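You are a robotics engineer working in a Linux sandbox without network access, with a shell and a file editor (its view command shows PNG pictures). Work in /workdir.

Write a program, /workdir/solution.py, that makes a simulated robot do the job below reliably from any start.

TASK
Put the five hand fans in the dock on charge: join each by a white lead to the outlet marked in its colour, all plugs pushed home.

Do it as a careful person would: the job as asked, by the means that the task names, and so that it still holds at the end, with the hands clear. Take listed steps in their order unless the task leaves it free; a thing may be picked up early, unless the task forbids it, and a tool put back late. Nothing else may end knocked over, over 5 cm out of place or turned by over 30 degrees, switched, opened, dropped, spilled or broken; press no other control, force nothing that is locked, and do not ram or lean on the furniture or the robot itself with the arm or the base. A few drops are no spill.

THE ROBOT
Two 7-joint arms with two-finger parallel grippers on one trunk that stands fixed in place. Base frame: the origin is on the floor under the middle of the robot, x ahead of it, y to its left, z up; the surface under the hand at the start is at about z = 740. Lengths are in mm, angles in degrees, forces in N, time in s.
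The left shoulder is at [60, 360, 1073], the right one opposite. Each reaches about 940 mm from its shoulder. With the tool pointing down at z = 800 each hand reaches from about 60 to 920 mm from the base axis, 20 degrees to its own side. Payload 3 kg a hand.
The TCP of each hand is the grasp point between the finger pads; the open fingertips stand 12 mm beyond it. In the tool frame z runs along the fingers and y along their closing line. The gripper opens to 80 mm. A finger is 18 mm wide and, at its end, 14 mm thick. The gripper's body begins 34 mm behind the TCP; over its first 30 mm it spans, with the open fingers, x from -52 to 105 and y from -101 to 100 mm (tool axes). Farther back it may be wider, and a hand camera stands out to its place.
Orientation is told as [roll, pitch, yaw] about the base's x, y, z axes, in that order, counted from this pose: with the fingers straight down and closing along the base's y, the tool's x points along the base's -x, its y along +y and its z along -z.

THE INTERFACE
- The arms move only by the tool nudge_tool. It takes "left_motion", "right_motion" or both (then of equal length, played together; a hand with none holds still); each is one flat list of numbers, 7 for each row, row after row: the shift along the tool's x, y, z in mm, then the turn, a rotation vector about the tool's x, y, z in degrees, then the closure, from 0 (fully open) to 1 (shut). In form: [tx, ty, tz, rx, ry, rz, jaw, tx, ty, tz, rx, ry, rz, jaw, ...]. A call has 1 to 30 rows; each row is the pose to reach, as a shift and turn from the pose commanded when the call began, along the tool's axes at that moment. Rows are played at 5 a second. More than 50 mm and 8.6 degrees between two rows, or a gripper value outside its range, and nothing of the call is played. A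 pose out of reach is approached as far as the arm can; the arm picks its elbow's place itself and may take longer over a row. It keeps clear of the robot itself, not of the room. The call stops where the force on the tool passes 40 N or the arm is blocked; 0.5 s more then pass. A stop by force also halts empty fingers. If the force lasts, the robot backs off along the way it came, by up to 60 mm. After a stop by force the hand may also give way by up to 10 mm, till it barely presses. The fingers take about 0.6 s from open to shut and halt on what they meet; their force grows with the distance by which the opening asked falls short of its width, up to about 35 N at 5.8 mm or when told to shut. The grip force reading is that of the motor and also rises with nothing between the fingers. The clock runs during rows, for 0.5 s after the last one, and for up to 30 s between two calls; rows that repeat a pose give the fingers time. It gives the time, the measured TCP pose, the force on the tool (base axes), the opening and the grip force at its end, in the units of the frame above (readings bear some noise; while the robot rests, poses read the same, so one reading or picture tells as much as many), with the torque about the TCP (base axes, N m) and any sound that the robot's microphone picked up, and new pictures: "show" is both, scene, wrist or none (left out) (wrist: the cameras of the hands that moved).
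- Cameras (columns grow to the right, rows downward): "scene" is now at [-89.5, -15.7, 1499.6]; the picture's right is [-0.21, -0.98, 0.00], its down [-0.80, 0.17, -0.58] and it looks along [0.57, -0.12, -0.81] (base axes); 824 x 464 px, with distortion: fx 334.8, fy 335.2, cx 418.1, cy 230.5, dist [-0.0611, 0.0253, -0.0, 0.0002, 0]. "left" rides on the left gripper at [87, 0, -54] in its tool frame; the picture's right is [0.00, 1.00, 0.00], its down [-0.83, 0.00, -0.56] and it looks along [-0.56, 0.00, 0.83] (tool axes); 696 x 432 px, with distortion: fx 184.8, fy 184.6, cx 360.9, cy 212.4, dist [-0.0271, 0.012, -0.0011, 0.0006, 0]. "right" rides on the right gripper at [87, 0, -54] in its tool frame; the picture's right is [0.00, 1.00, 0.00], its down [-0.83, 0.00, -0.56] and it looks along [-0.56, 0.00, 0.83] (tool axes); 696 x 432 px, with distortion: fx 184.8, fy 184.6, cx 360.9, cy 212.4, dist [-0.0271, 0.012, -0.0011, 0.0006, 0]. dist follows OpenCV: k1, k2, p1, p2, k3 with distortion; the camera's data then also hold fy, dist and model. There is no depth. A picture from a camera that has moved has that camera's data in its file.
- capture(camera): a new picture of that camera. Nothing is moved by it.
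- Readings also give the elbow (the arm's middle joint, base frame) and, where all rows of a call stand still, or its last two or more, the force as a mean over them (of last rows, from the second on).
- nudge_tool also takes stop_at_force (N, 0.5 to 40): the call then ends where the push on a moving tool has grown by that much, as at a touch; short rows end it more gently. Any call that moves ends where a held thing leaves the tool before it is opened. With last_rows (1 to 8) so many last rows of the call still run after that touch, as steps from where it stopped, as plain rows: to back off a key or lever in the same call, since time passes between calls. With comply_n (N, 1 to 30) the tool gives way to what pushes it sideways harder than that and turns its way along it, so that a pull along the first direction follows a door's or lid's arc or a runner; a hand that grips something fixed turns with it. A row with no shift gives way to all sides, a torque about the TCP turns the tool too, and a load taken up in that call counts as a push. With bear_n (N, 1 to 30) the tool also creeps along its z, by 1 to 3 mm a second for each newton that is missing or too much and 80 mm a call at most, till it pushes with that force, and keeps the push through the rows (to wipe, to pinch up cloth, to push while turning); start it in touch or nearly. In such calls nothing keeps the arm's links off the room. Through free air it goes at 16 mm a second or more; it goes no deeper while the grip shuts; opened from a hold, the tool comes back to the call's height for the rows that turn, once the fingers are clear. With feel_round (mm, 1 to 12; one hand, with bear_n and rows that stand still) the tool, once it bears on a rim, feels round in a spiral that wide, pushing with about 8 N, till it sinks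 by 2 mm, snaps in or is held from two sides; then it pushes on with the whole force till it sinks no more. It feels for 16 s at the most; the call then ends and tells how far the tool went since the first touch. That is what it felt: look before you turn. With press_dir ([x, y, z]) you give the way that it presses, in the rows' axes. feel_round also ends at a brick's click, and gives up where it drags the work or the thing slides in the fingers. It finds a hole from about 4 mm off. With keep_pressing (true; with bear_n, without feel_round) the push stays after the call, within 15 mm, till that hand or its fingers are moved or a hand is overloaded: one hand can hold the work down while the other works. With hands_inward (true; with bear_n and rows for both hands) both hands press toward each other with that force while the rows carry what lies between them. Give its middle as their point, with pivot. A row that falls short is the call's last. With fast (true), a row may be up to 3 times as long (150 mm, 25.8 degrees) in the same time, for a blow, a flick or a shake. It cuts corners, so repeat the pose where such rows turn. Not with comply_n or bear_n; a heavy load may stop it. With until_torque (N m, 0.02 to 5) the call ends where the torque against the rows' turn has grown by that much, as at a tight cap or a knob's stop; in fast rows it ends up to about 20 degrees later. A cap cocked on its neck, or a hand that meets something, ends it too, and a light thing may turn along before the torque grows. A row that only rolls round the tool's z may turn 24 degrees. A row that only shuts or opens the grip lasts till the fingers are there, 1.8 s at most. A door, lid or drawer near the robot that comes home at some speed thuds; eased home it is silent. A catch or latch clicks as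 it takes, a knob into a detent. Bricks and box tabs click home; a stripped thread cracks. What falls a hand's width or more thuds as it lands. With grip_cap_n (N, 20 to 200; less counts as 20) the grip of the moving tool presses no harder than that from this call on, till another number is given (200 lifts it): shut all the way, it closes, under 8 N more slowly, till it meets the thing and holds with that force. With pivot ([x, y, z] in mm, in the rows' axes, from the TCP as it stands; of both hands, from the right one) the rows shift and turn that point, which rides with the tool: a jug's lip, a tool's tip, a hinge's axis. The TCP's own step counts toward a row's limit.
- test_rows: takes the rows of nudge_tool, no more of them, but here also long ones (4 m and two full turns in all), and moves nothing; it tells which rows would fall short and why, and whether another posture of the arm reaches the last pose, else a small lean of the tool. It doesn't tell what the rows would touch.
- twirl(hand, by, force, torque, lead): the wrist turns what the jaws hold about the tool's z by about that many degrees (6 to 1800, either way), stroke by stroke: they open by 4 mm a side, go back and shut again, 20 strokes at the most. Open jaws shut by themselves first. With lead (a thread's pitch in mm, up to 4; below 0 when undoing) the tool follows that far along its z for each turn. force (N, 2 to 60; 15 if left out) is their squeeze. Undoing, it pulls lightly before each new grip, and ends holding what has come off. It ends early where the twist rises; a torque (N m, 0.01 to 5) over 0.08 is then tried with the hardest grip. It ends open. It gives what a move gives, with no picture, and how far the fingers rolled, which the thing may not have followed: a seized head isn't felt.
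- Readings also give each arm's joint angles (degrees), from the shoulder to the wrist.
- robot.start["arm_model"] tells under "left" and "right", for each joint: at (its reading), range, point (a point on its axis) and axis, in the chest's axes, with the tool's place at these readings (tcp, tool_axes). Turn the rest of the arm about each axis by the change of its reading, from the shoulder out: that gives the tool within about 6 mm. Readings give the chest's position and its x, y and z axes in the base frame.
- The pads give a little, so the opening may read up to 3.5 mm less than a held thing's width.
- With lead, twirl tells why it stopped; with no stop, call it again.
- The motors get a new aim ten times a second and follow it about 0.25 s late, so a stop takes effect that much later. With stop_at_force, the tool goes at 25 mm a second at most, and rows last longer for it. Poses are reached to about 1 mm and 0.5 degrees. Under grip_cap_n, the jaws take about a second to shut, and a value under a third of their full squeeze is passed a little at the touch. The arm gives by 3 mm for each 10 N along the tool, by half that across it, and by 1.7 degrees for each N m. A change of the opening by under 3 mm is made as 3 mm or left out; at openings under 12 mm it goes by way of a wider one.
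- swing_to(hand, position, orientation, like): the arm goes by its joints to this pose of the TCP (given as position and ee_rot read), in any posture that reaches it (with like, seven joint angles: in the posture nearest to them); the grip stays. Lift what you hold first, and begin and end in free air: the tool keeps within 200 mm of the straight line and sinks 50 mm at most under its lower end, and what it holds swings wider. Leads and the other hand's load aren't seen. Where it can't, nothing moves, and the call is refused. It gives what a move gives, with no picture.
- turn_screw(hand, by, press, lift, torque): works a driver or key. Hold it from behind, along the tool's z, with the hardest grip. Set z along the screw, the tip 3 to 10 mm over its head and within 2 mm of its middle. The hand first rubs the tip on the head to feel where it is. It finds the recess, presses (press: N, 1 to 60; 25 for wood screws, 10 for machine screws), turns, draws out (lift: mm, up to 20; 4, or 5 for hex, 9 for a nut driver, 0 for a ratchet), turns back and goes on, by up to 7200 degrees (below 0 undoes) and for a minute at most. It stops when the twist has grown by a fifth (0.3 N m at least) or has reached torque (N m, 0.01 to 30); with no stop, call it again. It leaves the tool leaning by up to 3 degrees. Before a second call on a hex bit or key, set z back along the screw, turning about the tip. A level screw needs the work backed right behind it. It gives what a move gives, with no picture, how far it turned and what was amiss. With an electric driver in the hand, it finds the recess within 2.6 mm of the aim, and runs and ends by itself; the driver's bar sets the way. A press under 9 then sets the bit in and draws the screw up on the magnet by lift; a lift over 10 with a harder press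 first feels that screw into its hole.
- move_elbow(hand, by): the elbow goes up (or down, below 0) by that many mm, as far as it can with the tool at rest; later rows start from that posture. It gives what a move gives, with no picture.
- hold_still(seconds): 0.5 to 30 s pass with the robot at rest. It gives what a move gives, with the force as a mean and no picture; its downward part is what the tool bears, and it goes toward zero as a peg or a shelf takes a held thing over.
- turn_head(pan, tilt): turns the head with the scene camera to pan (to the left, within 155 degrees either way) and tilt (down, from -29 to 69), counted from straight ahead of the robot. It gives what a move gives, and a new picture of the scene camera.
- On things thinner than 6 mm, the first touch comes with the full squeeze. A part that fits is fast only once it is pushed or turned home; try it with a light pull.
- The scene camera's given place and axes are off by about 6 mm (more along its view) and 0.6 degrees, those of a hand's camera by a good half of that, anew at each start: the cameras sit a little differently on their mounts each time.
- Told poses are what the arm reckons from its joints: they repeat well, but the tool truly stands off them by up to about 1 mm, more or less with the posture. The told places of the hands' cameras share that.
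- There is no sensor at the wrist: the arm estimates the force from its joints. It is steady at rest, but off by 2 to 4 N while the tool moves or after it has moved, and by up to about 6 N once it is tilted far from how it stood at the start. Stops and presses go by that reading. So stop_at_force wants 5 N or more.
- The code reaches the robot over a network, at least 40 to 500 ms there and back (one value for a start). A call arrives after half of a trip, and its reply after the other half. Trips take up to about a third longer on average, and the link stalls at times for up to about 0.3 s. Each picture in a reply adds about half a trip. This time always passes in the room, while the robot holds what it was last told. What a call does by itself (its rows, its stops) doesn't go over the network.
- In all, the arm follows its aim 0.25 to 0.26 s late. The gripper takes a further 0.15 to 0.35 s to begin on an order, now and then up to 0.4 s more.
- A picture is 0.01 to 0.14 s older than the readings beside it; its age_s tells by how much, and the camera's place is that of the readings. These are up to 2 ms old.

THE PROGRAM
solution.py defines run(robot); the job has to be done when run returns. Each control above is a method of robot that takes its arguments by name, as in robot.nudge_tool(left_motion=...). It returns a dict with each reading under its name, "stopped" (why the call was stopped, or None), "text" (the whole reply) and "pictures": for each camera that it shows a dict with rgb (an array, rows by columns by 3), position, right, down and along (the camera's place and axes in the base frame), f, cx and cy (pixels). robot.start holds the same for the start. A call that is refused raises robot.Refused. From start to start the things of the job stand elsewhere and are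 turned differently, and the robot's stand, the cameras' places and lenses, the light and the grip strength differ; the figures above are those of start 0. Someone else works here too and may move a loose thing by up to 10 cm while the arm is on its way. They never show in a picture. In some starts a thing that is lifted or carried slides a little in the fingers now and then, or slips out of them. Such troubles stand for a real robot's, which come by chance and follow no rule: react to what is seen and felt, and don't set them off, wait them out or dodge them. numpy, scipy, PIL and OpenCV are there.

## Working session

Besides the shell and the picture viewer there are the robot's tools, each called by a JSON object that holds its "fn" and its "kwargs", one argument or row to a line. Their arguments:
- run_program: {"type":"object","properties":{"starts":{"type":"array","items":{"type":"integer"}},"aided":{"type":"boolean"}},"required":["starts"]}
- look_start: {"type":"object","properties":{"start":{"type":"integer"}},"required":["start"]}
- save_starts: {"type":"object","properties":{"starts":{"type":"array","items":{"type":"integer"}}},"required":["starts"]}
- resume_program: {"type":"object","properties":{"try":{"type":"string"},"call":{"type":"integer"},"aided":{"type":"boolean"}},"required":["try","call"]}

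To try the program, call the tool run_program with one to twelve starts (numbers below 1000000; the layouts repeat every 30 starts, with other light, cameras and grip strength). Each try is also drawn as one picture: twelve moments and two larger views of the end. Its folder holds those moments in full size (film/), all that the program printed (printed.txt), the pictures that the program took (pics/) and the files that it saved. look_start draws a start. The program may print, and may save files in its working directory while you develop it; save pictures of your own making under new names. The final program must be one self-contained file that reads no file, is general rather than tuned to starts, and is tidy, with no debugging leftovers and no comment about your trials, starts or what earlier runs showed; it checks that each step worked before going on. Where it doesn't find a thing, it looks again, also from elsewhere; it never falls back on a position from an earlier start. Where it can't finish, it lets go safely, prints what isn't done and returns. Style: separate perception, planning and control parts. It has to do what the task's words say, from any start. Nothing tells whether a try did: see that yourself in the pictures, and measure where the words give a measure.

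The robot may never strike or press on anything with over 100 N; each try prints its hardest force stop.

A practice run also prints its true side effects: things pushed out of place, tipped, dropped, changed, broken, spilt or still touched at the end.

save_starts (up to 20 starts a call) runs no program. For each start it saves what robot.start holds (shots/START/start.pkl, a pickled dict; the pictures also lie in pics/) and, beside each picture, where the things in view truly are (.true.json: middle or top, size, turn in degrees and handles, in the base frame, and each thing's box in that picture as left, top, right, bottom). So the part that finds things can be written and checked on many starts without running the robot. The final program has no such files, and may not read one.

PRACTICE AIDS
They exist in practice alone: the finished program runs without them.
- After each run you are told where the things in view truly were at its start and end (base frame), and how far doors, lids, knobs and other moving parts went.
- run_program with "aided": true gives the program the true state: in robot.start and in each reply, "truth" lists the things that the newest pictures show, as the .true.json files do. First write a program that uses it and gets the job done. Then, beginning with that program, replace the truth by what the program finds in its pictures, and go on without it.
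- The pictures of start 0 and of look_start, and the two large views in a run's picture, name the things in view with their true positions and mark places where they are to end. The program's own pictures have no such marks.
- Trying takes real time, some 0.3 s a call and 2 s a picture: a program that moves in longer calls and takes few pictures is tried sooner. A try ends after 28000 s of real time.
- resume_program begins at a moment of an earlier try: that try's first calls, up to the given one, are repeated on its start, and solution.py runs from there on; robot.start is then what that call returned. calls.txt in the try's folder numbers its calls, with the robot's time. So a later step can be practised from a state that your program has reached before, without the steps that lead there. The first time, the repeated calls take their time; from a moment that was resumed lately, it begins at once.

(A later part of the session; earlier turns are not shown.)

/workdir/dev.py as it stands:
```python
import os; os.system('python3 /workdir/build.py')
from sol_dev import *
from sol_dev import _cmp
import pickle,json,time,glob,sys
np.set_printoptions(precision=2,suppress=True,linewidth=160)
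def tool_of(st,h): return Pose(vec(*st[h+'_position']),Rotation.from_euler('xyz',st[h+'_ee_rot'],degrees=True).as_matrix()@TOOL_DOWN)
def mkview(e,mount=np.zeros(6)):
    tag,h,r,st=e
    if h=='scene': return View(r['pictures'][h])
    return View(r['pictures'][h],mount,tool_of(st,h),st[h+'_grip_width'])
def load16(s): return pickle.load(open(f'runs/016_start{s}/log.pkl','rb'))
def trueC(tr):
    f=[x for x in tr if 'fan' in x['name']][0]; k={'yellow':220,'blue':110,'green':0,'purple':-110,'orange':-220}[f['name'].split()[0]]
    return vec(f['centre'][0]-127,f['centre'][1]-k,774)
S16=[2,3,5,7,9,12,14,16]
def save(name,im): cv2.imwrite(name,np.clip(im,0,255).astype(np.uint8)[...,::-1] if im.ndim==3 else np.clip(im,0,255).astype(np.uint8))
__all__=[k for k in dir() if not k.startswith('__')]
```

```bash
cd /workdir && cat src/e_table.py && cat vv.py
```

```text
# ============================================================================
# Perception: the leads on the table
# ============================================================================

STEPS = np.array([(3, 0), (3, 1), (2, 1), (2, 2), (1, 2), (1, 3)])
STEPS = np.vstack([STEPS @ np.linalg.matrix_power([[0, 1], [-1, 0]], k) for k in range(4)])
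STEP_ANGLES = np.degrees(np.arctan2(STEPS[:, 1], STEPS[:, 0]))


def oriented(profile, angle, radius):
    """A filter kernel from a profile(along, across), in cells."""
    x, y = np.mgrid[-radius:radius + 1, -radius:radius + 1]
    c, s, _ = direction(angle)
    return profile(c * x + s * y, c * y - s * x).astype(np.float32)


def cord_profile(along, across):
    kernel = (1 - (across / 1.3) ** 2) * np.exp(-0.5 * (across / 1.3) ** 2 - 0.5 * (along / 2.0) ** 2)
    return np.where(kernel > 0, kernel / kernel[kernel > 0].sum(), -kernel / kernel[kernel < 0].sum())


def plug_profile(along, across):
    body = (abs(along) < 6.5) & (abs(across) < 2.3)
    flanks = (abs(along) < 9) & (abs(across) > 5.5) & (abs(across) < 7.5)
    beyond = (abs(along) > 11.5) & (abs(along) < 14) & (abs(across) > 1.5) & (abs(across) < 5)
    return body / body.sum() - 0.35 * flanks / flanks.sum() - 0.35 * beyond / beyond.sum()


class Survey:
    """What some pictures from above show on the table: white cells, the run of cords, and the plugs."""
    CELL = 2.0
    WELL_SEEN = 450.0       # the cost (distance times slant) up to which a view is trusted to show every plug
    XS, YS = np.arange(-280.0, 300.0, CELL), np.arange(-640.0, 640.0, CELL)

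    def __init__(self, views, dock, boxes=DOCK_BOXES):
        self.dock, self.boxes, self.pictures = dock, boxes, views
        self.views = [view.without([dock.frame.apply(box_corners(*box)) for box in boxes]) for view in views]
        grid = plane_grid(dock.frame, self.XS, self.YS, CORD_RADIUS + 1 - HUB_HEIGHT)
        self.cost = np.full(grid.shape[:2], np.inf)
        self.white = np.zeros(grid.shape[:2], np.float32)
        self.colour = np.zeros(grid.shape, np.float32)
        self.ridge = np.zeros((len(STEPS) // 2,) + grid.shape[:2], np.float32)
        seeds = []
        for view in self.views:
            seeds += self._add(view, grid)
        self.known = np.isfinite(self.cost)
        self.plugs = self._identify(seeds)

    def _add(self, view, grid):
        ray = view.camera.p - grid
        slant = np.linalg.norm(ray, axis=2) / ray[..., 2]
        valid = view.sees(grid) & (slant < 2.2)
        level = np.where(valid, view.sample(grid, view.whiteness), 9).astype(np.float32)
        ground = cv2.morphologyEx(level, cv2.MORPH_OPEN, np.ones((21, 21), np.uint8))
        white = np.clip((level - ground - 0.25) / 0.5, 0, 1) * valid
        inside = cv2.distanceTransform(valid.astype(np.uint8), cv2.DIST_L2, 3)
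        cost = np.where(valid, slant ** 2 * ray[..., 2] + 60 * np.maximum(5 - inside, 0), np.inf)
        better = cost < self.cost
        self.cost[better], self.white[better] = cost[better], white[better]
        self.colour[better] = view.sample(grid)[better]
        for k, ridge in enumerate(self.ridge):
            ridge[better] = cv2.filter2D(white, -1, oriented(cord_profile, STEP_ANGLES[k], 5))[better]
        angles = np.arange(0, 180, 15)
        match = np.array([cv2.filter2D(white, -1, oriented(plug_profile, a, 15)) for a in angles])
        top = match.max(0)
        cells = np.argwhere((top > 0.62) & (top == ndimage.maximum_filter(top, 9)))
        return [(cost[i, j], i, j, angles[np.argmax(match[:, i, j])]) for i, j in cells]

    def _identify(self, seeds):
        found, tried = [], []
        for cost, i, j, angle in sorted(seeds):
            place = self.place((i, j))
            settled = any(p.score > 0.6 and np.linalg.norm(p.spine(7)[1:-1] - place, axis=1).min() < 11 for p in found)
            poor = cost > min(1.6 * self.cost[i, j], self.WELL_SEEN + 150)
            if settled or poor or any(np.linalg.norm(place - t) < 3 for t in tried):
                continue
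            tried.append(place)
            plug = identify_plug(self.views, place, self.dock.yaw + angle, self.dock.table)
            if plug and plug.score > 0.38:
                found.append(plug)
        plugs = []
        for plug in sorted(found, key=lambda p: -p.score):
            if all(np.linalg.norm(plug.spine(7)[2:-2, None] - p.spine(7)[1:-1], axis=2).min() > 7 for p in plugs):
                plugs.append(plug)
        return plugs

    def place(self, cells):
        cells = np.asarray(cells)
        return self.dock.frame.apply(np.stack([self.XS[cells[..., 0]], self.YS[cells[..., 1]],
                                               np.full(cells.shape[:-1], CORD_RADIUS - HUB_HEIGHT)], -1))

    def cell(self, points):
        local = self.dock.frame.local(points)
        return tuple(np.clip(np.rint((local[..., k] - axis[0]) / self.CELL), 0, len(axis) - 1).astype(int)
                     for k, axis in enumerate((self.XS, self.YS)))

    def shows_well(self, point):
        return self.cost[self.cell(point)] < self.WELL_SEEN

    def front_edge(self):
        """The table's near edge, as x in the dock's frame: the first marked change of colour toward the robot."""
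        shades = np.log(self.colour + 20)
        bare = self.known & (self.white < 0.1)
        rows = [i for i, x in enumerate(self.XS) if x < -90 and bare[i].sum() > 60]
        profile = np.array([np.median(shades[i][bare[i]], axis=0) for i in rows])
        change = np.linalg.norm(profile[4:] - profile[:-4], axis=1)
        marked = (change > 0.35 * change.max()) & (change == ndimage.maximum_filter(change, 9))
        return self.XS[rows[2 + np.flatnonzero(marked)[-1]]]

    @cached_property
    def _network(self):
        """A graph of (cell, heading) in which steps along a cord are cheap and bends and gaps are dear."""
        passable = cv2.dilate((self.white > 0.4).astype(np.uint8), np.ones((5, 5), np.uint8))
        passable[:4] = passable[-4:] = passable[:, :4] = passable[:, -4:] = 0
        cells = np.argwhere(passable)
        number = np.full(passable.shape, -1)
        number[tuple(cells.T)] = np.arange(len(cells))
        sources, targets, costs, n = [], [], [], len(STEPS)
        for k, step in enumerate(STEPS):
            start = np.flatnonzero(number[tuple((cells + step).T)] >= 0)
            trail = [tuple((cells[start] + np.rint(step * share).astype(int)).T) for share in (0.5, 1.0)]
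            lack = np.mean([1 - np.clip(self.ridge[k % (n // 2)][t] / 0.6, 0, 1) for t in trail], axis=0)
            gap = np.mean([1 - self.white[t] for t in trail], axis=0)
            cost = np.linalg.norm(step) * self.CELL * (0.1 + lack ** 2 + 4 * gap ** 2)
            for bend in range(-2, 3):
                sources.append(start * n + (k + bend) % n)
                targets.append(number[trail[1]] * n + k)
                costs.append(cost + 0.8 * bend ** 2 + 0.5 * (abs(bend) > 1))
        graph = sparse.csr_matrix((np.concatenate(costs), (np.concatenate(sources), np.concatenate(targets))),
                                  shape=(len(cells) * n,) * 2)
        return cells, graph

    def _nodes(self, plug, sign):
        cells, _ = self._network
        near = np.flatnonzero(np.linalg.norm((self.place(cells) - plug.tail)[:, :2], axis=1) < 3.5)
        ways = np.flatnonzero(abs(wrap(STEP_ANGLES + self.dock.yaw - heading(sign * plug.axis))) < 25)
        return (near[:, None] * len(STEPS) + ways).ravel()

    def trace(self, plug, others):
        """For each other plug, (doubt, points) of the best run of cord from this plug to it."""
        cells, graph = self._network
        sources = self._nodes(plug, -1)
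        runs = [(np.inf, None)] * len(others)
        if len(sources):
            cost, before, _ = dijkstra(graph, indices=sources, min_only=True, return_predecessors=True, limit=400)
            for k, other in enumerate(others):
                ends = self._nodes(other, 1)
                if len(ends) and np.isfinite(cost[ends].min()):
                    path = [ends[np.argmin(cost[ends])]]
                    while before[path[-1]] >= 0:
                        path.append(before[path[-1]])
                    points = self.place(cells[np.array(path[::-1]) // len(STEPS)])
                    length = np.linalg.norm(np.diff(points, axis=0), axis=1).sum()
                    runs[k] = (cost[path[0]] - 0.1 * length + 0.5 * abs(length - CORD_LENGTH), points)
        return runs


def plug_at(view, plug):
    """A plug as one close picture shows it where it was seen before, or None if it isn't there."""
    seen = best_of(refit([view], Plug(plug.shape, plug.pose.shifted(shift * plug.axis)), (4, 3, 2, 1.5))
                   for shift in (0, -3, 3))
    if seen.score > 0.5 and apart(seen, plug) < 6:
        return seen
    return plug if rate_filling([view], Plug(plug.shape, plug.pose, 1.0)).score > 0.55 else None


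def plug_near(view, plug, dock):
    """A plug that may have slid and swung a little since it was laid down flat, or None."""
    found = [refit([view], Plug(plug.shape, plug.pose.shifted(shift * plug.axis)), (4, 3, 2, 1.5))
             for shift in (0, -4, 4, -8, 8)]
    if best_of(found).score < 0.7:
        found += [other for other in Survey([view], dock).plugs if other.shape is plug.shape and apart(other, plug) < 35]
    return best_of(found) if best_of(found).score > 0.35 else None


@dataclass(eq=False)
class Lead:
    """A lead's plugs, as far as they lie on the table, and the run of its cord where it could be followed."""
    small: Plug = None
    large: Plug = None
    cord: np.ndarray = None
    doubt: float = 0.0
    socket: np.ndarray = None       # where its small plug is home, once it is
    lane: float = 0.0               # from then on, the y in the dock's frame over which its cord can be lifted

    def plug(self, shape):
        return self.small if shape is SMALL else self.large

    @property
    def plugs(self):
        return [plug for plug in (self.small, self.large) if plug]

    @property
    def middle(self):
        if self.cord is not None:
            return self.cord.mean(0)
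        return np.mean([plug.tail - 60 * plug.axis for plug in self.plugs], axis=0)


def apart(a, b, limit=np.inf):
    """How unlike two plugs lie."""
    if not (a and b):
        return limit
    return min(np.linalg.norm(a.pose.p - b.pose.p) + 0.2 * abs(wrap(heading(a.axis) - heading(b.axis))), limit)


def unlike(a, b):
    return apart(a.small, b.small, 100) + apart(a.large, b.large, 100)


def pair_plugs(survey, earlier):
    """Group the plugs into leads: by the run of the cords, by lying side by side, and by the earlier grouping.

    Plugs that were seen earlier and lie where this survey shows little are kept."""
    plugs = survey.plugs + [old for lead in earlier for old in lead.plugs if not survey.shows_well(old.pose.p)
                            and all(np.linalg.norm(old.pose.p - p.pose.p) > 16 for p in survey.plugs)]
    smalls, larges = ([p for p in plugs if p.shape is shape] for shape in (SMALL, LARGE))
    starts = [Lead(small) for small in smalls] + [Lead(socket=old.socket) for old in earlier if old.socket is not None]
    runs = [survey.trace(small, larges) for small in smalls]
    cost = np.full((len(starts) + len(larges),) * 2, 60.0)
    cost[len(starts):, len(larges):] = 0
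    for (i, start), (j, large) in itertools.product(enumerate(starts), enumerate(larges)):
        if start.small:
            beside = start.small.pose.local(large.pose.p)
            hints = [0.3 * unlike(Lead(start.small, large), old) for old in earlier]
            hints.append(5 + 2 * np.hypot(beside[0], abs(beside[1]) - 38)
                         + 60 * np.linalg.norm(start.small.axis - large.axis))
            cost[i, j] = 0.7 * min(runs[i][j][0], 130) + min(60, *hints) + 40 * (1.5 - start.small.score - large.score)
            if min(start.small.score, large.score) > 0.6 and apart(start.small, large) < CORD_LENGTH:
                cost[i, j] = min(cost[i, j], 105 + 0.08 * cost[i, j])
        else:
            seen = tether_evidence(survey, large, start.socket) if large in survey.plugs else 0.4
            debug("  tether", survey.dock.frame.local(large.pose.p)[:2].round(), seen) if seen and large in survey.plugs else 0  #DBG
            cost[i, j] = (15 + 100 * max(0.75 - large.score, 0) + 170 * max(0.62 - seen, 0)
                          + 200 * (np.linalg.norm(large.tail - start.socket) > CORD_LENGTH + 40))
            for old in earlier:
                mine = old.socket is start.socket
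                cost[i, j] += 0.15 * apart(large, old.large, 200) if mine else 35 * (apart(large, old.large) < 10)
    leads = []
    for i, j in zip(*linear_sum_assignment(cost)):
        lead = starts[i] if i < len(starts) else Lead()
        lead.large, lead.doubt = larges[j] if j < len(larges) else None, cost[i, j]
        if lead.small and lead.large and runs[i][j][0] < 100:
            lead.cord = runs[i][j][1]
        if lead.socket is not None or sum(plug.score for plug in lead.plugs) > 0.58:
            leads.append(lead)
    return leads
# vv.py run cols scale crop ids... : montage of logged views
from dev import *
def load(run):
    return pickle.load(open(glob.glob(f'runs/{run}*/dbg.pkl')[0],'rb'))
def view_of(D,i):
    e=D['views'][i]; p=dict(e['pic']); p['rgb']=cv2.imdecode(p['rgb'],1); v=View(p,e['mount'],Pose(*e['tool']),e['opening']); v.no=i; v.truth=e['truth']; return v
def survey_of(D,k):
    e=D['surveys'][k]; d=e['dock']; return Survey([view_of(D,i) for i in e['views']],Dock(Pose(d[0],d[1]),d[2],d[3],d[4]))
if __name__=='__main__':
    D=load(sys.argv[1]); cols=int(sys.argv[2]); sc=float(sys.argv[3]); crop=sys.argv[4]; ims=[]
    for i in map(int,sys.argv[5:]):
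        v=view_of(D,i); x0,y0,x1,y1=(0,0,696,390) if crop=='-' else map(int,crop.split(','))
        im=cv2.resize(v.rgb[y0:y1,x0:x1],None,fx=sc,fy=sc,interpolation=cv2.INTER_CUBIC if sc>1 else cv2.INTER_AREA).clip(0,255).astype(np.uint8)
        for tag,no,name,p,R,s in D['plugs']:
            if no==i:
                sh=LARGE if name=='large' else SMALL; P,_,_=silhouette(v,sh,Pose(p,R))
                for q in v.project(Pose(p,R).apply(P)): cv2.circle(im,np.rint((q-[x0,y0]+.5)*sc-.5).astype(int).tolist(),int(sc>2),(255,0,0),-1)
        cv2.putText(im,str(i),(3,16),0,.6,(255,0,0),2); ims.append(im)
    ims+=[ims[0]*0]*(-len(ims)%cols); save('v/m.png',np.vstack([np.hstack(ims[i:i+cols]) for i in range(0,len(ims),cols)]))
```

```bash
cd /workdir && cat src/c_dock.py | sed -n 1,170p; cat src/b_view.py; cat dbg.py
```

```text
# ============================================================================
# Perception: the dock
# ============================================================================

@dataclass
class Dock:
    frame: Pose
    outlets: np.ndarray = None      # the holes' mouths, in the order of ROW
    sockets: np.ndarray = None
    outlet_of_fan: list = None
    edge: float = -np.inf           # the table's near edge, as x in the dock's frame

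    @property
    def table(self):
        return self.frame.p[2] - HUB_HEIGHT

    @property
    def yaw(self):
        return heading(self.frame.R[:, 0])


def row_points(x, pitch, z=0.0):
    return np.array([(x, k * pitch, z) for k in ROW])


def locate_dock(view, table):
    """The dock's rough frame from afar and a score: a dark hub with five labels, five fans on a light plate."""
    step, margin = 3.0, 100
    xs, ys = np.arange(0, 1150, step), np.arange(-750, 750, step)
    base = Pose(vec(0, 0, table + HUB_HEIGHT), np.eye(3))
    shades = np.log(view.rgb + 20)
    layers = {z: view.sample(plane_grid(base, xs, ys, z), shades) for z in (0.0, SOCKET_Z, PLATE_HEIGHT - HUB_HEIGHT)}
    best = (-np.inf, None)
    for yaw in range(-45, 46, 3):
        def look(x, ys_, z=0.0):
            cells = np.rint(np.array([(x, y, 0) for y in ys_]) @ turn(0, 0, yaw).T / step).astype(int) + margin
            return np.array([layers[z][i:i + len(xs) - 2 * margin, j:j + len(ys) - 2 * margin] for i, j, _ in cells])
        between = ROW[1:] + 0.5
        plate = look(85, between * FAN_PITCH, PLATE_HEIGHT - HUB_HEIGHT)
        handles = look(100, ROW * FAN_PITCH, SOCKET_Z)
        light = plate.min(axis=(0, 3))
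        hub = look(3, between * OUTLET_PITCH).mean(axis=(0, 3))
        labels = np.sort(look(LABEL_X, ROW * OUTLET_PITCH).mean(3), axis=0)[:2].mean(0)
        gaps = look(LABEL_X, between * OUTLET_PITCH).mean(axis=(0, 3))
        colourful = np.ptp(handles - plate.mean(0), axis=3).mean(0)
        score = np.minimum(light - hub, 1.0) + 2 * (labels - gaps) + 3 * colourful
        i, j = np.unravel_index(np.argmax(score), score.shape)
        if score[i, j] > best[0]:
            best = (score[i, j], Pose(vec(xs[i + margin], ys[j + margin], base.p[2]), turn(0, 0, yaw)))
    return best[1], best[0]


def locate_labels(view, rough):
    """The dock's frame from one close picture of the hub's row of labels, and their least colour contrast."""
    xs, ys = np.arange(-70.0, 36.0), np.arange(-160.0, 161.0)
    best = (-np.inf, rough)
    for yaw in np.arange(-7.0, 7.5):
        frame = rough.nudged(vec(0, 0, 0, 0, 0, yaw))
        patch = view.sample(plane_grid(frame, xs, ys))
        inner = cv2.blur(patch, (33, 13))
        around = (cv2.blur(patch, (43, 21)) * 43 * 21 - inner * 33 * 13) / (43 * 21 - 33 * 13)
        contrast = np.linalg.norm(inner - around, axis=2)
        row = np.array([contrast[:, 110 + int(k * OUTLET_PITCH):211 + int(k * OUTLET_PITCH)] for k in ROW])
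        score = row.mean(0) + row.min(0)
        i, j = np.unravel_index(np.argmax(score), score.shape)
        if score[i, j] > best[0]:
            best = (score[i, j], frame.nudged(vec(xs[i] - LABEL_X, ys[110 + j], 0, 0, 0, 0)))
    return best[1], best[0] / 2


def match_outline(view, frame, centre, size, kind, reach):
    """Where a level rectangle near centre appears: (pixel, contrast), or None.

    kind is "patch" (a colour of its own), "slot" (darker than around) or "rim" (a light line)."""
    step, width = 0.25, 0.7
    half = [np.arange(-n, n + 1) * step for n in np.ceil((vec(*size) / 2 + 3 * width) / step)]
    x, y = np.meshgrid(np.abs(half[0]) - size[0] / 2, np.abs(half[1]) - size[1] / 2, indexing="ij")
    d = np.maximum(x, y) / width
    kernel = ((1 - d * d) if kind == "rim" else d) * np.exp(-d * d / 2)
    kernel = np.where(kernel > 0, kernel / kernel[kernel > 0].sum(), -kernel / kernel[kernel < 0].sum())
    n = int(reach / step)
    spans = [np.arange(-(len(h) // 2) - n, len(h) // 2 + n + 1) * step for h in half]
    grid = plane_grid(frame, centre[0] + spans[0], centre[1] + spans[1], centre[2])
    if not view.sees(grid[::4, ::4]).all():
        return None
    response = cv2.filter2D(view.sample(grid, smooth=cv2.INTER_CUBIC), -1, kernel.astype(np.float32))
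    response = response[len(half[0]) // 2:, len(half[1]) // 2:][:2 * n + 1, :2 * n + 1]
    score = np.linalg.norm(response, axis=2) if kind == "patch" else response.mean(2)
    cell = peak(score)
    if cell is None or score.max() < 10:
        return None
    return view.project(frame.apply(centre + np.append((cell - n) * step, 0))), float(score.max())


def find_middle(view, frame, xs, half_width):
    """The y, in this frame, about which the picture of a strip of its plane is most nearly its own mirror image."""
    step, reach = 0.25, 12
    n = int(half_width / step)
    patch = view.sample(plane_grid(frame, np.arange(*xs, 0.5), np.arange(-n - reach, n + reach + 1) * step))
    misfit = []
    for k in range(2 * reach + 1):
        slope = np.gradient(cv2.GaussianBlur(patch[:, k:k + 2 * n + 1], (0, 0), 1.5), axis=1)
        misfit.append((slope * slope[:, ::-1]).sum())
    return (np.argmin(misfit) - reach) * step


def calibrate(views, rough):
    """Fit the camera's mount and the dock together to several pictures of one wrist camera.

    Returns (mount, dock), or None where the pictures don't agree on one."""
    marks = [(LABEL_SIZE, "patch")] * 5 + [(RIM_SIZE, "rim")] * 5 + [(SOCKET_SIZE, "slot")] * 5
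    nominal = np.vstack([row_points(LABEL_X, OUTLET_PITCH), row_points(0, OUTLET_PITCH, 0.3),
                         row_points(SOCKET_X, FAN_PITCH, SOCKET_Z)])
    spread = np.concatenate([[2.5, 2.5, 7, 0.25, 0.25, 0.25], [20, 20, 1.5, 3], [0.5, 0.8, 0.4] * 5,
                             [0.3] * 3 * len(views)])

    def unpack(x):
        points = nominal.copy()
        points[10:] += x[10:25].reshape(5, 3)
        cameras = [v.told.nudged(x[:6]).shifted(d) for v, d in zip(views, x[25:].reshape(-1, 3))]
        return rough.nudged(vec(*x[6:9], 0, 0, x[9])), points, cameras

    def misfit(x, found):
        frame, points, cameras = unpack(x)
        pixels = [v.project(frame.apply(points), camera) for v, camera in zip(views, cameras)]
        return np.concatenate([(pixels[i][k] - pixel) / 0.15 for i, k, pixel in found] + [x / spread])

    x = np.zeros(len(spread))
    for n_views, n_marks, reach in ((1, 5, 12), (len(views), 5, 9), (len(views), 5, 5), (len(views), 15, 3),
                                    (len(views), 15, 2.5)):
        frame, points, cameras = unpack(x)
        found = []
        for i, view in enumerate(views[:n_views]):
            view.camera = cameras[i]
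            for k in range(n_marks):
                steep = unit(view.camera.p - frame.apply(points[k]))[2] > 0.4
                match = steep and match_outline(view, frame, points[k], *marks[k], reach + 2 * (k >= 10))
                if match:
                    found.append((i, k, match[0]))
        if len(found) < 3:
            return None
        fit = least_squares(misfit, x, args=(found,), loss="soft_l1", x_scale=spread, max_nfev=40)
        x = fit.x
    errors = np.linalg.norm(fit.fun[:2 * len(found)].reshape(-1, 2), axis=1) * 0.15
    if (errors < 0.5).sum() < 7 * len(views):
        return None
    frame, points, cameras = unpack(x)
    for view, camera in zip(views, cameras):
        view.camera = camera
    return x[:6], Dock(frame, frame.apply(points[5:10]), frame.apply(points[10:]), match_colours(views, frame))


def match_colours(views, frame):
    """For each fan, the outlet whose label has its hue."""
    def hues(centres, half_size):
        result = []
        for centre in centres:
            points = frame.apply(centre + box_corners(-half_size, half_size))
            colour = np.median(np.vstack([v.sample(points)[v.sees(points)] for v in views]), axis=0)
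            result.append(unit(np.log(colour + 10) - np.log(colour + 10).mean()))
        return np.array(result)
    fans = hues(row_points(90, FAN_PITCH, SOCKET_Z), vec(10, 6, 0))
    labels = hues(row_points(LABEL_X, OUTLET_PITCH), vec(2, 8, 0))
    return list(linear_sum_assignment(-fans @ labels.T)[1])


# ============================================================================
# Perception: pictures
# ============================================================================

class View:
    """A picture with its camera's pose (axes right, down, along) and the state of the hand that took it."""

    def __init__(self, picture, mount=np.zeros(6), tool=None, opening=None):
        self.rgb = picture["rgb"].astype(np.float32)
        self.whiteness = cv2.GaussianBlur(np.log(self.rgb.min(2) + 30), (0, 0), 0.5)
        u, _, vt = np.linalg.svd(np.column_stack([picture["right"], picture["down"], picture["along"]]))
        self.told = Pose(np.array(picture["position"], float), u @ vt)
        self.camera = self.told.nudged(mount)
        self.focal = vec(picture["f"], picture.get("fy", picture["f"]))
        self.centre = vec(picture["cx"], picture["cy"])
        self.dist = np.array(picture.get("dist", np.zeros(5)), float)
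        self.tool, self.opening = tool, opening
        self.clear = np.ones(self.rgb.shape[:2], np.float32)
        self.clear[[0, 1, -2, -1]] = self.clear[:, [0, 1, -2, -1]] = 0
        if tool is not None:
            self._mask_hand()

    @cached_property
    def white_level(self):
        return np.percentile(self.whiteness[self.clear > 0], 99.5)

    def _mask_hand(self):
        hidden = np.zeros(self.clear.shape, np.uint8)
        for hull in finger_hulls(self.opening):
            cv2.fillConvexPoly(hidden, cv2.convexHull(self.project(self.tool.apply(hull)).astype(np.int32)), 1)
        rim = self.project(self.tool.apply([(24, y, -34) for y in np.linspace(-102, 102, 15)]))
        hidden[int(rim[:, 1].min()):] = 1
        self.clear[cv2.dilate(hidden, np.ones((9, 9), np.uint8)) > 0] = 0

    def without(self, boxes):
        """This view with what these boxes (each as its eight corners) cover marked as hidden."""
        view = copy.copy(self)
        view.clear = self.clear.copy()
        for corners in boxes:
            rim = (corners[:, None, None] + (corners - corners[:, None])[:, :, None]
                   * np.linspace(0, 1, 12)[:, None]).reshape(-1, 3)
            rim = rim[self.camera.local(rim)[:, 2] > 0.25 * np.linalg.norm(rim - self.camera.p, axis=1)]
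            if len(rim) > 2:
                cv2.fillConvexPoly(view.clear, cv2.convexHull(self.project(rim).astype(np.int32)), 0)
        return view

    def project(self, points, camera=None):
        local = (camera or self.camera).local(points)
        depth = np.maximum(local[..., 2], 1e-3)
        x, y = np.clip(local[..., 0] / depth, -3, 3), np.clip(local[..., 1] / depth, -3, 3)
        k1, k2, p1, p2, k3 = self.dist
        r2 = x * x + y * y
        k = 1 + r2 * (k1 + r2 * (k2 + r2 * k3))
        return self.centre + self.focal * np.stack([x * k + 2 * p1 * x * y + p2 * (r2 + 2 * x * x),
                                                    y * k + 2 * p2 * x * y + p1 * (r2 + 2 * y * y)], -1)

    def sample(self, points, image=None, smooth=cv2.INTER_LINEAR):
        """The picture's (or another image's) values where these points appear."""
        pixels = self.project(points).astype(np.float32)
        grid = pixels if pixels.ndim == 3 else pixels.reshape(1, -1, 2)
        values = cv2.remap(self.rgb if image is None else image, grid, None, smooth)
        return values if pixels.ndim == 3 else values[0]

    def sees(self, points):
        return self.sample(points, self.clear) > 0.99


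def plane_grid(frame, xs, ys, z=0.0):
    """Points of a frame's plane z, as an image with x along the rows and y along the columns."""
    x, y = np.meshgrid(xs, ys, indexing="ij")
    return frame.apply(np.stack([x, y, np.full(x.shape, z)], -1))


def peak(score):
    """Place of a map's maximum, to a fraction of a cell, or None if it lies on the border."""
    i, j = np.unravel_index(np.argmax(score), score.shape)
    if not (0 < i < score.shape[0] - 1 and 0 < j < score.shape[1] - 1):
        return None
    shift = lambda a, b, c: 0.5 * (a - c) / min(a - 2 * b + c, -1e-9)
    return vec(i + shift(*score[i - 1:i + 2, j]), j + shift(*score[i, j - 1:j + 2]))

import pickle as _pk, sys as _sys, time as _tm
np.set_printoptions(precision=1,suppress=True,linewidth=200)
_D={'views':[],'surveys':[],'plugs':[],'t':0,'n':0}
_F=open('log.txt','w') if __name__!='sol_dev' else _sys.stdout
_print=print
def debug(*a):
    _print(f"[{_D['t']:.0f}]",*[round(float(x),2) if isinstance(x,(float,np.floating)) else x for x in a],file=_F,flush=True)
def debug_reply(arm,r):
    _D['t']=r['t']
    ex=[l for l in r['text'].split('\n') if not l.startswith(('left_','right_','chest','head','t:','stops so','pictures','left joints','right joints')) and 'joints allow' not in l and 'changed by as much as was asked' not in l]
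    if ex: debug('   !',' | '.join(ex)[:150])
def debug_view(arm,r,v):
    p=dict(r['pictures'][arm.hand]); p['rgb']=cv2.imencode('.png',p['rgb'])[1]
    v.no=len(_D['views']); v.truth=r.get('truth'); _D['views'].append(dict(pic=p,hand=arm.hand,tool=(v.tool.p,v.tool.R),opening=v.opening,mount=arm.mount,truth=r.get('truth'),t=_D['t']))
def _cmp(views,p):
    T=[x for v in views for x in (v.truth or []) if 'plug' in x['name']]
    s=f"{p.shape.name[0]}{p.pose.p.round()} h{heading(p.axis):.0f} r{p.roll:.0f} p{p.pitch:.0f} s{p.score:.2f}"
    if T:
        x=min(T,key=lambda x:np.linalg.norm(x['centre']-p.pose.p)); e=x['centre']-p.pose.p
        s+=f" e{p.pose.local(x['centre'])} tilt{x['tilt']}" if x['name'][0]==p.shape.name[0] and np.linalg.norm(e)<9 else ' FALSE'
    return s
def debug_survey(arm,S):
    d=S.dock; _D['surveys'].append(dict(views=[v.no for v in S.views],dock=(d.frame.p,d.frame.R,d.outlets,d.sockets,d.outlet_of_fan),t=_D['t']))
    odd=[s for p in S.plugs for s in [_cmp(S.views,p)] if 'FALSE' in s or p.score<.6 or p.roll>10 or abs(p.pitch)>3]
    debug('survey',len(_D['surveys'])-1,[v.no for v in S.views],len(S.plugs),'plugs;',' / '.join(odd))
def debug_plug(tag,v,p):
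    if p is None: return debug(tag,v.no,None)
    _D['plugs'].append((tag,v.no,p.shape.name,p.pose.p.copy(),p.pose.R.copy(),p.score)); debug(tag,v.no,_cmp([v],p))
def debug_leads(J):
    f=lambda p:'-' if p is None else '%d,%d'%tuple(J.working.dock.frame.local(p.pose.p)[:2])
    debug('  leads',*[f"{'*' if l is J.lead else ''}[{f(l.small)} {f(l.large)} d{l.doubt:.0f}{'' if l.cord is None else 'c'}]" for l in J.leads])
def debug_after(J,arm):
    v=arm.look(); debug('after',v.no)
def debug_final(J):
    arm=J.working; v=J.dock_views(arm,arm.dock.frame.apply((0,110*arm.side,0)))[-1]
    debug('final',v.no)
def debug_end(robot):
    _pk.dump(_D,open('dbg.pkl','wb'))

if __name__!='sol_dev':
    def print(*a): _D['n']+=1; debug('SETBACK',*a)
def debug_scene(J):
    r=J.robot.capture(camera='scene'); T=[x for x in r.get('truth') or [] if x['name']=='large plug']
    _D.setdefault('scenes',[]).append((_D['t'],cv2.imencode('.jpg',r['pictures']['scene']['rgb'])[1]))
    if T and J.lead.large:
        x=min(T,key=lambda x:np.linalg.norm((x['centre']-J.working.pose.p)[:2])-.5*x['centre'][2]); debug('scene',len(_D['scenes'])-1,J.working.dock.frame.local(J.working.pose.p).round(),J.working.dock.frame.local(x['centre']).round(),x['tilt'])
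```

```bash
cd /workdir && cat src/d_plug.py; grep -n "heard\|pop" runs/04[5-7]_*/log.txt | grep -v snap | cut -c1-170 | head -40
```

```text
# ============================================================================
# Perception: plugs
# ============================================================================

@dataclass(eq=False)
class Plug:
    shape: PlugShape
    pose: Pose
    score: float = 0.0

    @property
    def axis(self):
        return self.pose.R[:, 0]

    @property
    def roll(self):
        """0 when it lies flat, 90 when it stands on its edge."""
        return np.degrees(np.arctan2(abs(self.pose.R[2, 1]), abs(self.pose.R[2, 2])))

    @property
    def on_edge(self):
        return self.roll > 50

    @property
    def pitch(self):
        return np.degrees(np.arcsin(self.axis[2]))

    @property
    def lowest(self):
        return self.pose.apply(np.vstack(self.shape.parts))[:, 2].min()

    @property
    def tail(self):
        return self.pose.p - self.axis * self.shape.length / 2

    def spine(self, n=9):
        return self.pose.p + np.outer(np.linspace(-0.5, 0.5, n) * self.shape.length, self.axis)


SHADED_SHARE = 0.45   # of the body's lower half, which is too dark to count


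def silhouette(view, shape, pose):
    """Points of the plug's outline in this picture (plug frame), their outward normals there, and their parts."""
    parts, toward = np.array(shape.parts), unit(pose.local(view.camera.p))
    if abs(toward[2]) > 0.5:        # the metal's flanks mirror the surroundings; only its broad face is light
        parts[0, :, 2] = np.sign(toward[2]) * shape.tip[2] / 2
    parts[1] -= SHADED_SHARE * np.outer(np.minimum(parts[1, :, 1:] @ pose.R[2, 1:], 0), pose.R[2] * (0, 1, 1))
    pixels = view.project(pose.apply(parts))
    rings = [cv2.convexHull(p.astype(np.float32), returnPoints=False)[:, 0] for p in pixels]
    borders = []
    for p, ring in zip(pixels, rings):
        edges = np.roll(p[ring], -1, 0) - p[ring]
        lengths = np.linalg.norm(edges, axis=1) + 1e-9
        borders.append((p[ring], edges[:, ::-1] * (1, -1) / lengths[:, None], lengths))
    result = []
    for part, (ring, (corners, normals, lengths)) in enumerate(zip(rings, borders)):
        ends = np.cumsum(lengths)
        along = (np.arange(24) + 0.5) * ends[-1] / 24 if part != 1 else (np.arange(56) + 0.5) * ends[-1] / 56
        edge = np.searchsorted(ends, along)
        share = ((ends[edge] - along) / lengths[edge])[:, None]
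        a, b = ring[edge], np.roll(ring, -1)[edge]
        points = parts[part][a] * share + parts[part][b] * (1 - share)
        places = pixels[part][a] * share + pixels[part][b] * (1 - share)
        keep = points[:, 0] > 0.5 - shape.length / 2
        for other, (corners_, normals_, _) in enumerate(borders):
            if other != part:
                keep &= (places @ normals_.T - (corners_ * normals_).sum(1)).max(1) > 0.7
        result.append((points[keep], normals[edge][keep], np.full(keep.sum(), part)))
    return [np.concatenate(column) for column in zip(*result)]


def find_edges(view, pixels, normals, reach, either_way=False):
    """Along each normal, the offset of the step from light to dark, and its height."""
    steps = np.arange(-reach - 1, reach + 1.01, 0.5)
    grid = (pixels[:, None] + normals[:, None] * steps[:, None]).astype(np.float32)
    profile = cv2.remap(view.whiteness, grid, None, cv2.INTER_LINEAR)
    visible = cv2.remap(view.clear, grid[:, len(steps) // 2, None], None, cv2.INTER_LINEAR)[:, 0] > 0.99
    drop = profile[:, :-4] - profile[:, 4:]
    drop = np.abs(drop) if either_way else drop
    steps = steps[2:-2]
    i = np.clip(np.argmax(drop * np.exp(-0.5 * (steps / reach) ** 2), axis=1), 1, len(steps) - 2)
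    a, b, c = (drop[np.arange(len(i)), i + k] for k in (-1, 0, 1))
    return steps[i] + np.clip(0.25 * (a - c) / np.minimum(a - 2 * b + c, -1e-6), -0.5, 0.5), b, visible


EDGE_BIAS = 0.35     # pixels by which blur makes a white thing look larger


def fit_plug(views, shape, pose, prior, reaches=(4, 3, 2, 2, 1.5), either_way=False):
    """Move a plug till its outline lies on the edges in all pictures; prior(pose) gives further residuals.

    Each picture may be off by about a pixel against the others."""
    probes, count = np.eye(6) * 0.1, len(views)
    slips, score = np.zeros((count, 2)), 0.0
    damping = np.diag([0.1, 0.1, 0.1, 0.002, 0.005, 0.005] + [0.0] * 2 * count)
    for reach in reaches:
        moved = [pose] + [pose.nudged(d) for d in probes]
        rest = np.array([prior(m) for m in moved])
        rows = [block_diag((rest[1:] - rest[0]).T / 0.1, np.eye(2 * count) / 0.6)]
        wanted, marks = [-rest[0], -slips.ravel() / 0.6], []
        for view, slip, own in zip(views, slips, np.eye(count)):
            points, normals, parts = silhouette(view, shape, pose)
            pixels = view.project(np.array([m.apply(points) for m in moved])) + slip
            offset, height, visible = find_edges(view, pixels[0], normals, reach, either_way)
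            offset -= EDGE_BIAS
            quality = np.clip(height / (0.25 if either_way else 0.6), 0, 1) * visible
            weight = quality * np.where(parts == 1, 1.0, 0.6) / np.sqrt(1 + (offset / (0.35 * reach)) ** 2) / 1.2
            slopes = np.hstack([((pixels[1:] - pixels[0]) * normals).sum(2).T / 0.1, np.kron(own, normals)])
            rows.append(slopes * weight[:, None])
            wanted.append(offset * weight)
            marks.append(np.column_stack([quality * np.exp(-0.5 * (offset / 0.7) ** 2), parts])[visible])
        marks = np.vstack(marks)
        if len(marks) < 25:
            return Plug(shape, pose, 0.0)
        score = sum(share * marks[marks[:, 1] == part, 0].sum() / max((marks[:, 1] == part).sum(), 3)
                    for part, share in enumerate((0.2, 0.6, 0.2)))
        a, b = np.vstack(rows), np.concatenate(wanted)
        change = np.linalg.solve(a.T @ a + damping, a.T @ b)
        pose, slips = pose.nudged(change[:6]), slips + change[6:].reshape(-1, 2)
    return Plug(shape, pose, score)


def rate_filling(views, plug):
    """Lower a plug's score by the share of its body that doesn't look light."""
    (length, width, thickness), start = plug.shape.body, plug.shape.sleeve[0] - plug.shape.length / 2
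    inside = plug.pose.apply([(start + x, y * (width / 2 - 2.5), z * (thickness / 2 - 2.5))
                              for x in np.linspace(3, length - 3, 6) for y in (-1, 0, 1) for z in (-1, 1)])
    around = plug.pose.p + 24 * np.array([direction(a) for a in range(0, 360, 15)])
    light = []
    for view in views:
        levels = view.sample(inside, view.whiteness)[view.sees(inside)]
        if len(levels):
            ground = np.percentile(view.sample(around, view.whiteness), 25)
            light.append(levels > 0.5 * (ground + np.percentile(levels, 75)))
    plug.score *= np.concatenate(light).mean() ** 2 if light else 0.0
    return plug


def keeping_level(start, firmness=1.0):
    """Prior for a plug that may slide and swing about the vertical, but keeps its height and its lean."""
    return lambda pose: firmness * np.append((pose.p[2] - start.p[2]) / 0.15, (pose.R[2] - start.R[2]) / 0.005)


def lying(shape, place, yaw, height, on_edge=False):
    return Pose(vec(place[0], place[1], height + shape.body[1 if on_edge else 2] / 2),
                turn(0, 0, yaw) @ turn(90 * on_edge, 0, 0))


def best_views(views, place, count=3):
    """The pictures that show this place best: near, from above, and not hidden by the hand."""
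    around = place + box_corners((-14, -14, 0), (14, 14, 0))
    def cost(view):
        ray = view.camera.p - place
        return np.linalg.norm(ray) ** 2 / max(ray[2], 1.0) + 400 * (1 - view.sees(around).mean())
    ranked = sorted((v for v in views if v.sees(around).any()), key=cost)
    return [v for v in ranked[:count] if cost(v) < 2.2 * cost(ranked[0])]


def refit(views, plug, reaches, firmness=1.0):
    return rate_filling(views, fit_plug(views, plug.shape, plug.pose, keeping_level(plug.pose, firmness), reaches))


def best_of(plugs):
    return max(plugs, key=lambda plug: plug.score)


def identify_plug(views, place, yaw, height):
    """The plug that best explains the pictures near this place, pointing along yaw or against it.

    It is taken to rest level at this height, flat or on edge, unless another pose fits clearly better."""
    views = best_views(views, vec(place[0], place[1], height))
    if not views:
        return None
    tries = [refit(views, Plug(shape, lying(shape, place, yaw + flip, height + 0.5, on_edge)), (4, 3, 2))
             for shape in (LARGE, SMALL) for flip in (0, 180) for on_edge in (False, True)]
    merit = lambda plug: plug.score - 0.08 * (plug.roll > 45)
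    tries.sort(key=merit, reverse=True)
    level = refit(views, tries[0], (1.5, 1.5))
    if level.score < 0.75:
        level = max((refit(views, Plug(t.shape, t.pose.shifted(turn(0, 0, yaw) @ shift)), (2, 1.5, 1.5))
                     for t in tries[:3] for shift in ((0, 0, 0), (4, 0, 0), (-4, 0, 0), (0, 2.5, 0), (0, -2.5, 0))),
                    key=merit)
    if level.score > 0.75 or len(views) < 2:
        return level
    free = best_of(refit(views, t, (4, 3, 2, 2, 1.5), 0.03) for t in tries[:2] + [level])
    return free if free.score > level.score + 0.13 else level


def plug_in_fingers(view, expected):
    """The held plug as the hand's own camera shows it, near the pose that is expected."""
    def prior(pose):
        offset = expected.pose.local(pose.p)
        return np.concatenate([offset / (20, 1.5, 0.4), rotvec_of(expected.pose.R.T @ pose.R) / (0.5, 1.5, 4)])
    tries = [fit_plug([view], expected.shape, expected.pose.nudged(vec(shift, 0, 0, 0, 0, 0)), prior,
                      (3, 2, 1.5, 1.5), either_way=True) for shift in (0, -3, 3, -6, 6, -9, 9)]
    return max(tries, key=lambda plug: plug.score - 0.005 * np.linalg.norm(plug.pose.p - expected.pose.p))


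def gone_from(views, shape, hole):
    """Whether these pictures show that no plug stands in this hole: its body would look white in all of them."""
    body = hole + np.outer(np.linspace(5, shape.body[0] - 3, 6), UP)
    white = [level > view.white_level - 0.6 for view in views if np.linalg.norm(view.camera.p - hole) < 330
             for level in view.sample(body, view.whiteness)[view.sees(body)]]
    debug("  stands", shape.name, np.mean(white)) if white and np.mean(white) < 0.9 else 0  #DBG
    return len(white) >= 6 and np.mean(white) < 0.65
runs/045_start17/log.txt:466:[2280]    ! heard: thud | stopped in row 11 (right hand): the held thing left the tool; the commanded pose is now the measured one
runs/047_start26/log.txt:227:[1025]    ! heard: pop
runs/047_start26/log.txt:350:[1654]    ! heard: pop
runs/047_start26/log.txt:352:[1666]    ! heard: thud
```

```bash
cd /workdir && grep -n "final\|stands\|FAN\|pop" runs/047_start26/log.txt | cut -c1-150; cat src/a_base.py | sed -n 1,149p; tail -25 runs/047_start26/printed.txt | cut -c1-200
```

```text
4:[76] FAN 2 -168.0
74:[413] FAN 1 -168.0
140:[676] FAN 3 -168.0
201:[886] FAN 0 -168.0
227:[1025]    ! heard: pop
350:[1654]    ! heard: pop
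392:[1918] FAN 4 -168.0
454:[2145] final 272
455:[2145]   stands large 0.13
462:[2176] FAN 1 -168.0
499:[2320] FAN 0 -168.0
603:[2764] final 352
"""Put five hand fans on charge: join each to the outlet of its colour with a white lead.

Parts: shapes of things, perception, planning, control, and the job itself.
Lengths are in mm, angles in degrees, forces in N; points are in the base frame.
"""
import contextlib
import copy
import itertools
from dataclasses import dataclass, replace
from functools import cached_property, lru_cache

import cv2
import numpy as np
from scipy import ndimage, sparse
from scipy.linalg import block_diag
from scipy.optimize import least_squares, linear_sum_assignment
from scipy.sparse.csgraph import dijkstra
from scipy.spatial.transform import Rotation


# ============================================================================
# Geometry and the shapes of things
# ============================================================================

UP = np.array([0.0, 0.0, 1.0])
SIDE = {"left": 1, "right": -1}
SHOULDER = np.array([60.0, 360.0, 1073.0])      # the left one
TOOL_DOWN = np.diag([-1.0, 1.0, -1.0])
CAMERA_IN_TOOL = np.array([87.0, 0.0, -54.0])
CAMERA_DOWN_TILT = -34.0     # tool tilt at which the wrist camera looks straight down
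FULL_OPENING = 80.0

# The dock's frame: origin on top of the hub at its middle outlet, x toward the fans, y along the rows.
ROW = np.arange(2, -3, -1)
OUTLET_PITCH, FAN_PITCH = 45.0, 110.0
HUB_HEIGHT, PLATE_HEIGHT = 34.0, 8.0
LABEL_X, LABEL_SIZE = -21.0, (13.0, 33.0)
RIM_SIZE = (6.2, 13.6)
SOCKET_X, SOCKET_Z, SOCKET_SIZE = 117.0, 6.5, (3.3, 9.0)
# Boxes round the hub, the plate, and each fan's loop, handle, cradle and head.
DOCK_BOXES = [((-29, -120, -HUB_HEIGHT), (28, 120, 1)), ((26, -296, -HUB_HEIGHT), (240, 296, PLATE_HEIGHT - HUB_HEIGHT))]
DOCK_BOXES += [((x0, k * FAN_PITCH - half, -HUB_HEIGHT), (x1, k * FAN_PITCH + half, top)) for k in ROW
               for x0, x1, half, top in ((29, 52, 17, 4), (50, 130, 18, 9), (54, 81, 27, -7), (127, 226, 52, 17))]
CORD_LENGTH, CORD_RADIUS = 350.0, 2.0


def rounded_bar(start, end, width, thickness, radius):
    angles = np.radians(np.arange(15, 360, 30))
    y = np.sign(np.cos(angles)) * (width / 2 - radius) + 1.03 * radius * np.cos(angles)
    z = np.sign(np.sin(angles)) * (thickness / 2 - radius) + 1.03 * radius * np.sin(angles)
    return np.array([(x, a, b) for x in (start, end) for a, b in zip(y, z)])


@dataclass(frozen=True)
class PlugShape:
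    """Length, width and thickness of the metal tip and of the body; length and width of the cord's sleeve."""
    name: str
    tip: tuple
    body: tuple
    sleeve: tuple

    @property
    def length(self):
        return self.tip[0] + self.body[0] + self.sleeve[0]

    @cached_property
    def parts(self):
        """Corners of tip, body and sleeve in the plug's frame: x toward the tip, y across its width."""
        front = self.length / 2
        neck, back = front - self.tip[0], self.sleeve[0] - front
        return [rounded_bar(neck, front, *self.tip[1:], 0.6), rounded_bar(back, neck, *self.body[1:], 1.8),
                rounded_bar(-front, back, self.sleeve[1], self.sleeve[1], self.sleeve[1] / 2)]


LARGE = PlugShape("large", (9.0, 12.0, 4.5), (28.0, 17.0, 9.0), (9.0, 7.0))
SMALL = PlugShape("small", (7.0, 8.3, 2.5), (24.0, 13.0, 7.5), (9.0, 6.0))


def vec(*values):
    return np.array(values, float)


def unit(v):
    return np.asarray(v, float) / np.linalg.norm(v)


def turn(*rotvec):
    return Rotation.from_rotvec(rotvec, degrees=True).as_matrix()


def rotvec_of(matrix):
    return Rotation.from_matrix(matrix).as_rotvec(degrees=True)


def wrap(angle):
    return (angle + 180.0) % 360.0 - 180.0


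def heading(v):
    return np.degrees(np.arctan2(v[1], v[0]))


def direction(angle):
    return vec(np.cos(np.radians(angle)), np.sin(np.radians(angle)), 0.0)


def box_corners(low, high):
    return np.array(list(itertools.product(*zip(low, high))), float)


def tool_axes(yaw=0.0, tilt=0.0, roll=0.0):
    """Fingers down, then swung forward by tilt (the camera's side goes low), sideways by roll, and turned by yaw."""
    return Rotation.from_euler("yxz", (-tilt, roll, yaw), degrees=True).as_matrix() @ TOOL_DOWN


@dataclass
class Pose:
    p: np.ndarray
    R: np.ndarray

    def apply(self, points):
        return self.p + np.asarray(points, float) @ self.R.T

    def local(self, points):
        return (np.asarray(points, float) - self.p) @ self.R

    def __matmul__(self, other):
        return Pose(self.apply(other.p), self.R @ other.R)

    def inverse(self):
        return Pose(-self.p @ self.R, self.R.T)

    def shifted(self, shift):
        return Pose(self.p + shift, self.R)

    def nudged(self, change):
        """Shifted by change[:3] along, and turned by change[3:] about, its own axes."""
        return Pose(self.apply(change[:3]), self.R @ turn(*change[3:]))


def finger_hulls(opening):
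    """Convex pieces of both fingers, in tool axes."""
    sections = [(12, 9, 0, 14), (-4, 9, 0, 15), (-16, 11, 4, 27), (-34, 13, 6, 34)]
    hulls = []
    for side in (1, -1):
        rings = [[(sx * x, side * (opening / 2 + y), z) for sx in (1, -1) for y in (inner, outer)]
                 for z, x, inner, outer in sections]
        hulls += [np.array(a + b, float) for a, b in zip(rings, rings[1:])]
    return hulls
seated 10 setbacks 7
```

```bash
cd /workdir && python3 vv.py 047_start26 3 0.7 - 348 349 350 351 352 && sed -n 220,232p runs/047_start26/log.txt | cut -c1-150; sed -n 340,356p runs/047_start26/log.txt | cut -c1-150
```

```text
[998] survey 15 [120, 121, 122, 123, 124] 4 plugs; l[304. 124. 747.] h-177 r0 p-14 s0.82 e[-0.7  0.5  0.6] tilt75 / s[298. 173. 747.] h-167 r90 p-0 s0
[998]   leads [0,-203 -36,-217 d13c] *[-121,132 -115,84 d96]
[998] leaning False 89.97 -0.01 0.47
[998] spread large 0.0 [3.4 0.  0. ] [90.  0.  0.] [319.5 265.1 743.9] [ 319.4 -119.9  744.6]
[1009] close 125 l[304. 125. 748.] h-176 r0 p-14 s0.85 e[-1.2  0.9 -0.3] tilt75
[1014] down -0.35 [-0.7 -0.9  1.6]
[1015] grip 16.2
[1025]    ! heard: pop
[1054] survey 16 [126, 127, 128, 129, 130] 5 plugs; l[ 317. -116.  748.] h-83 r1 p-21 s0.84 e[-0.7  1.6  0.8] tilt71 / s[370. 229. 747.] h162 r13 p-4 
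[1054]   leads [0,-203 -36,-217 d14c] *[-48,210 -101,-155 d38c] [-49,189 - d60]
[1054] leaning False 0.0 -0.04 0.53
[1054] carry small 2.5 [379.2 256.9 753.3] [-144.5    0.     0. ] [367.5 280.1 743.9] -105.0
[1070] close 131 s[370. 250. 744.] h35 r0 p-0 s0.71 e[1.2 0.2 1.6] tilt85
[1589] cord [[-109.0, 123.0, -24.0], [-89.0, 145.0, -27.0], [-66.0, 164.0, -31.0], [-44.0, 183.0, -31.0], [-16.0, 195.0, -31.0]] 0.79
[1589] SETBACK Trying again: the large plug can't be got at.
[1623] survey 27 [196, 197, 198, 199, 200, 201] 5 plugs; l[284. 157. 749.] h-171 r90 p-0 s0.65 e[-0.4  0.3  1. ] tilt88 / s[335. 182. 747.] h-138 r90 
[1623]   tether [-136.  117.] 0.64
[1623]   lane [ 14.5 123.8  40.6] 0.77
[1623]   leads [-50,134 - d60] [0,-203 -35,-218 d29c] *[- -136,117 d25]
[1623] cord [[-109.0, 123.0, -24.0], [-87.0, 143.0, -25.0], [-62.0, 157.0, -17.0], [-49.0, 160.0, 8.0], [-38.0, 147.0, 32.0]] 0.79
[1623] haul 75.0 12.04 [362.6 201.6 766.4] 2.22 [326.7 249.6 744.2] -30.0
[1641] down -3.43 [ 0.3 -1.8 -2.8]
[1645] grip 3.2
[1654]    ! heard: pop
[1662] after 202
[1666]    ! heard: thud
[1681] survey 28 [203, 204, 205, 206, 207, 208] 4 plugs; s[392. 174. 752.] h44 r83 p8 s0.73 FALSE / l[426. 185. 745.] h-173 r0 p-0 s0.44 e[-0.6  0.4  
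[1681]   tether [  7. 146.] 0.59
[1681]   lane [ 34.  149.8 -27.6] 0.3
[1681]   leads [0,-204 -35,-218 d31c] [-28,133 - d60] *[- 6,145 d72]
```

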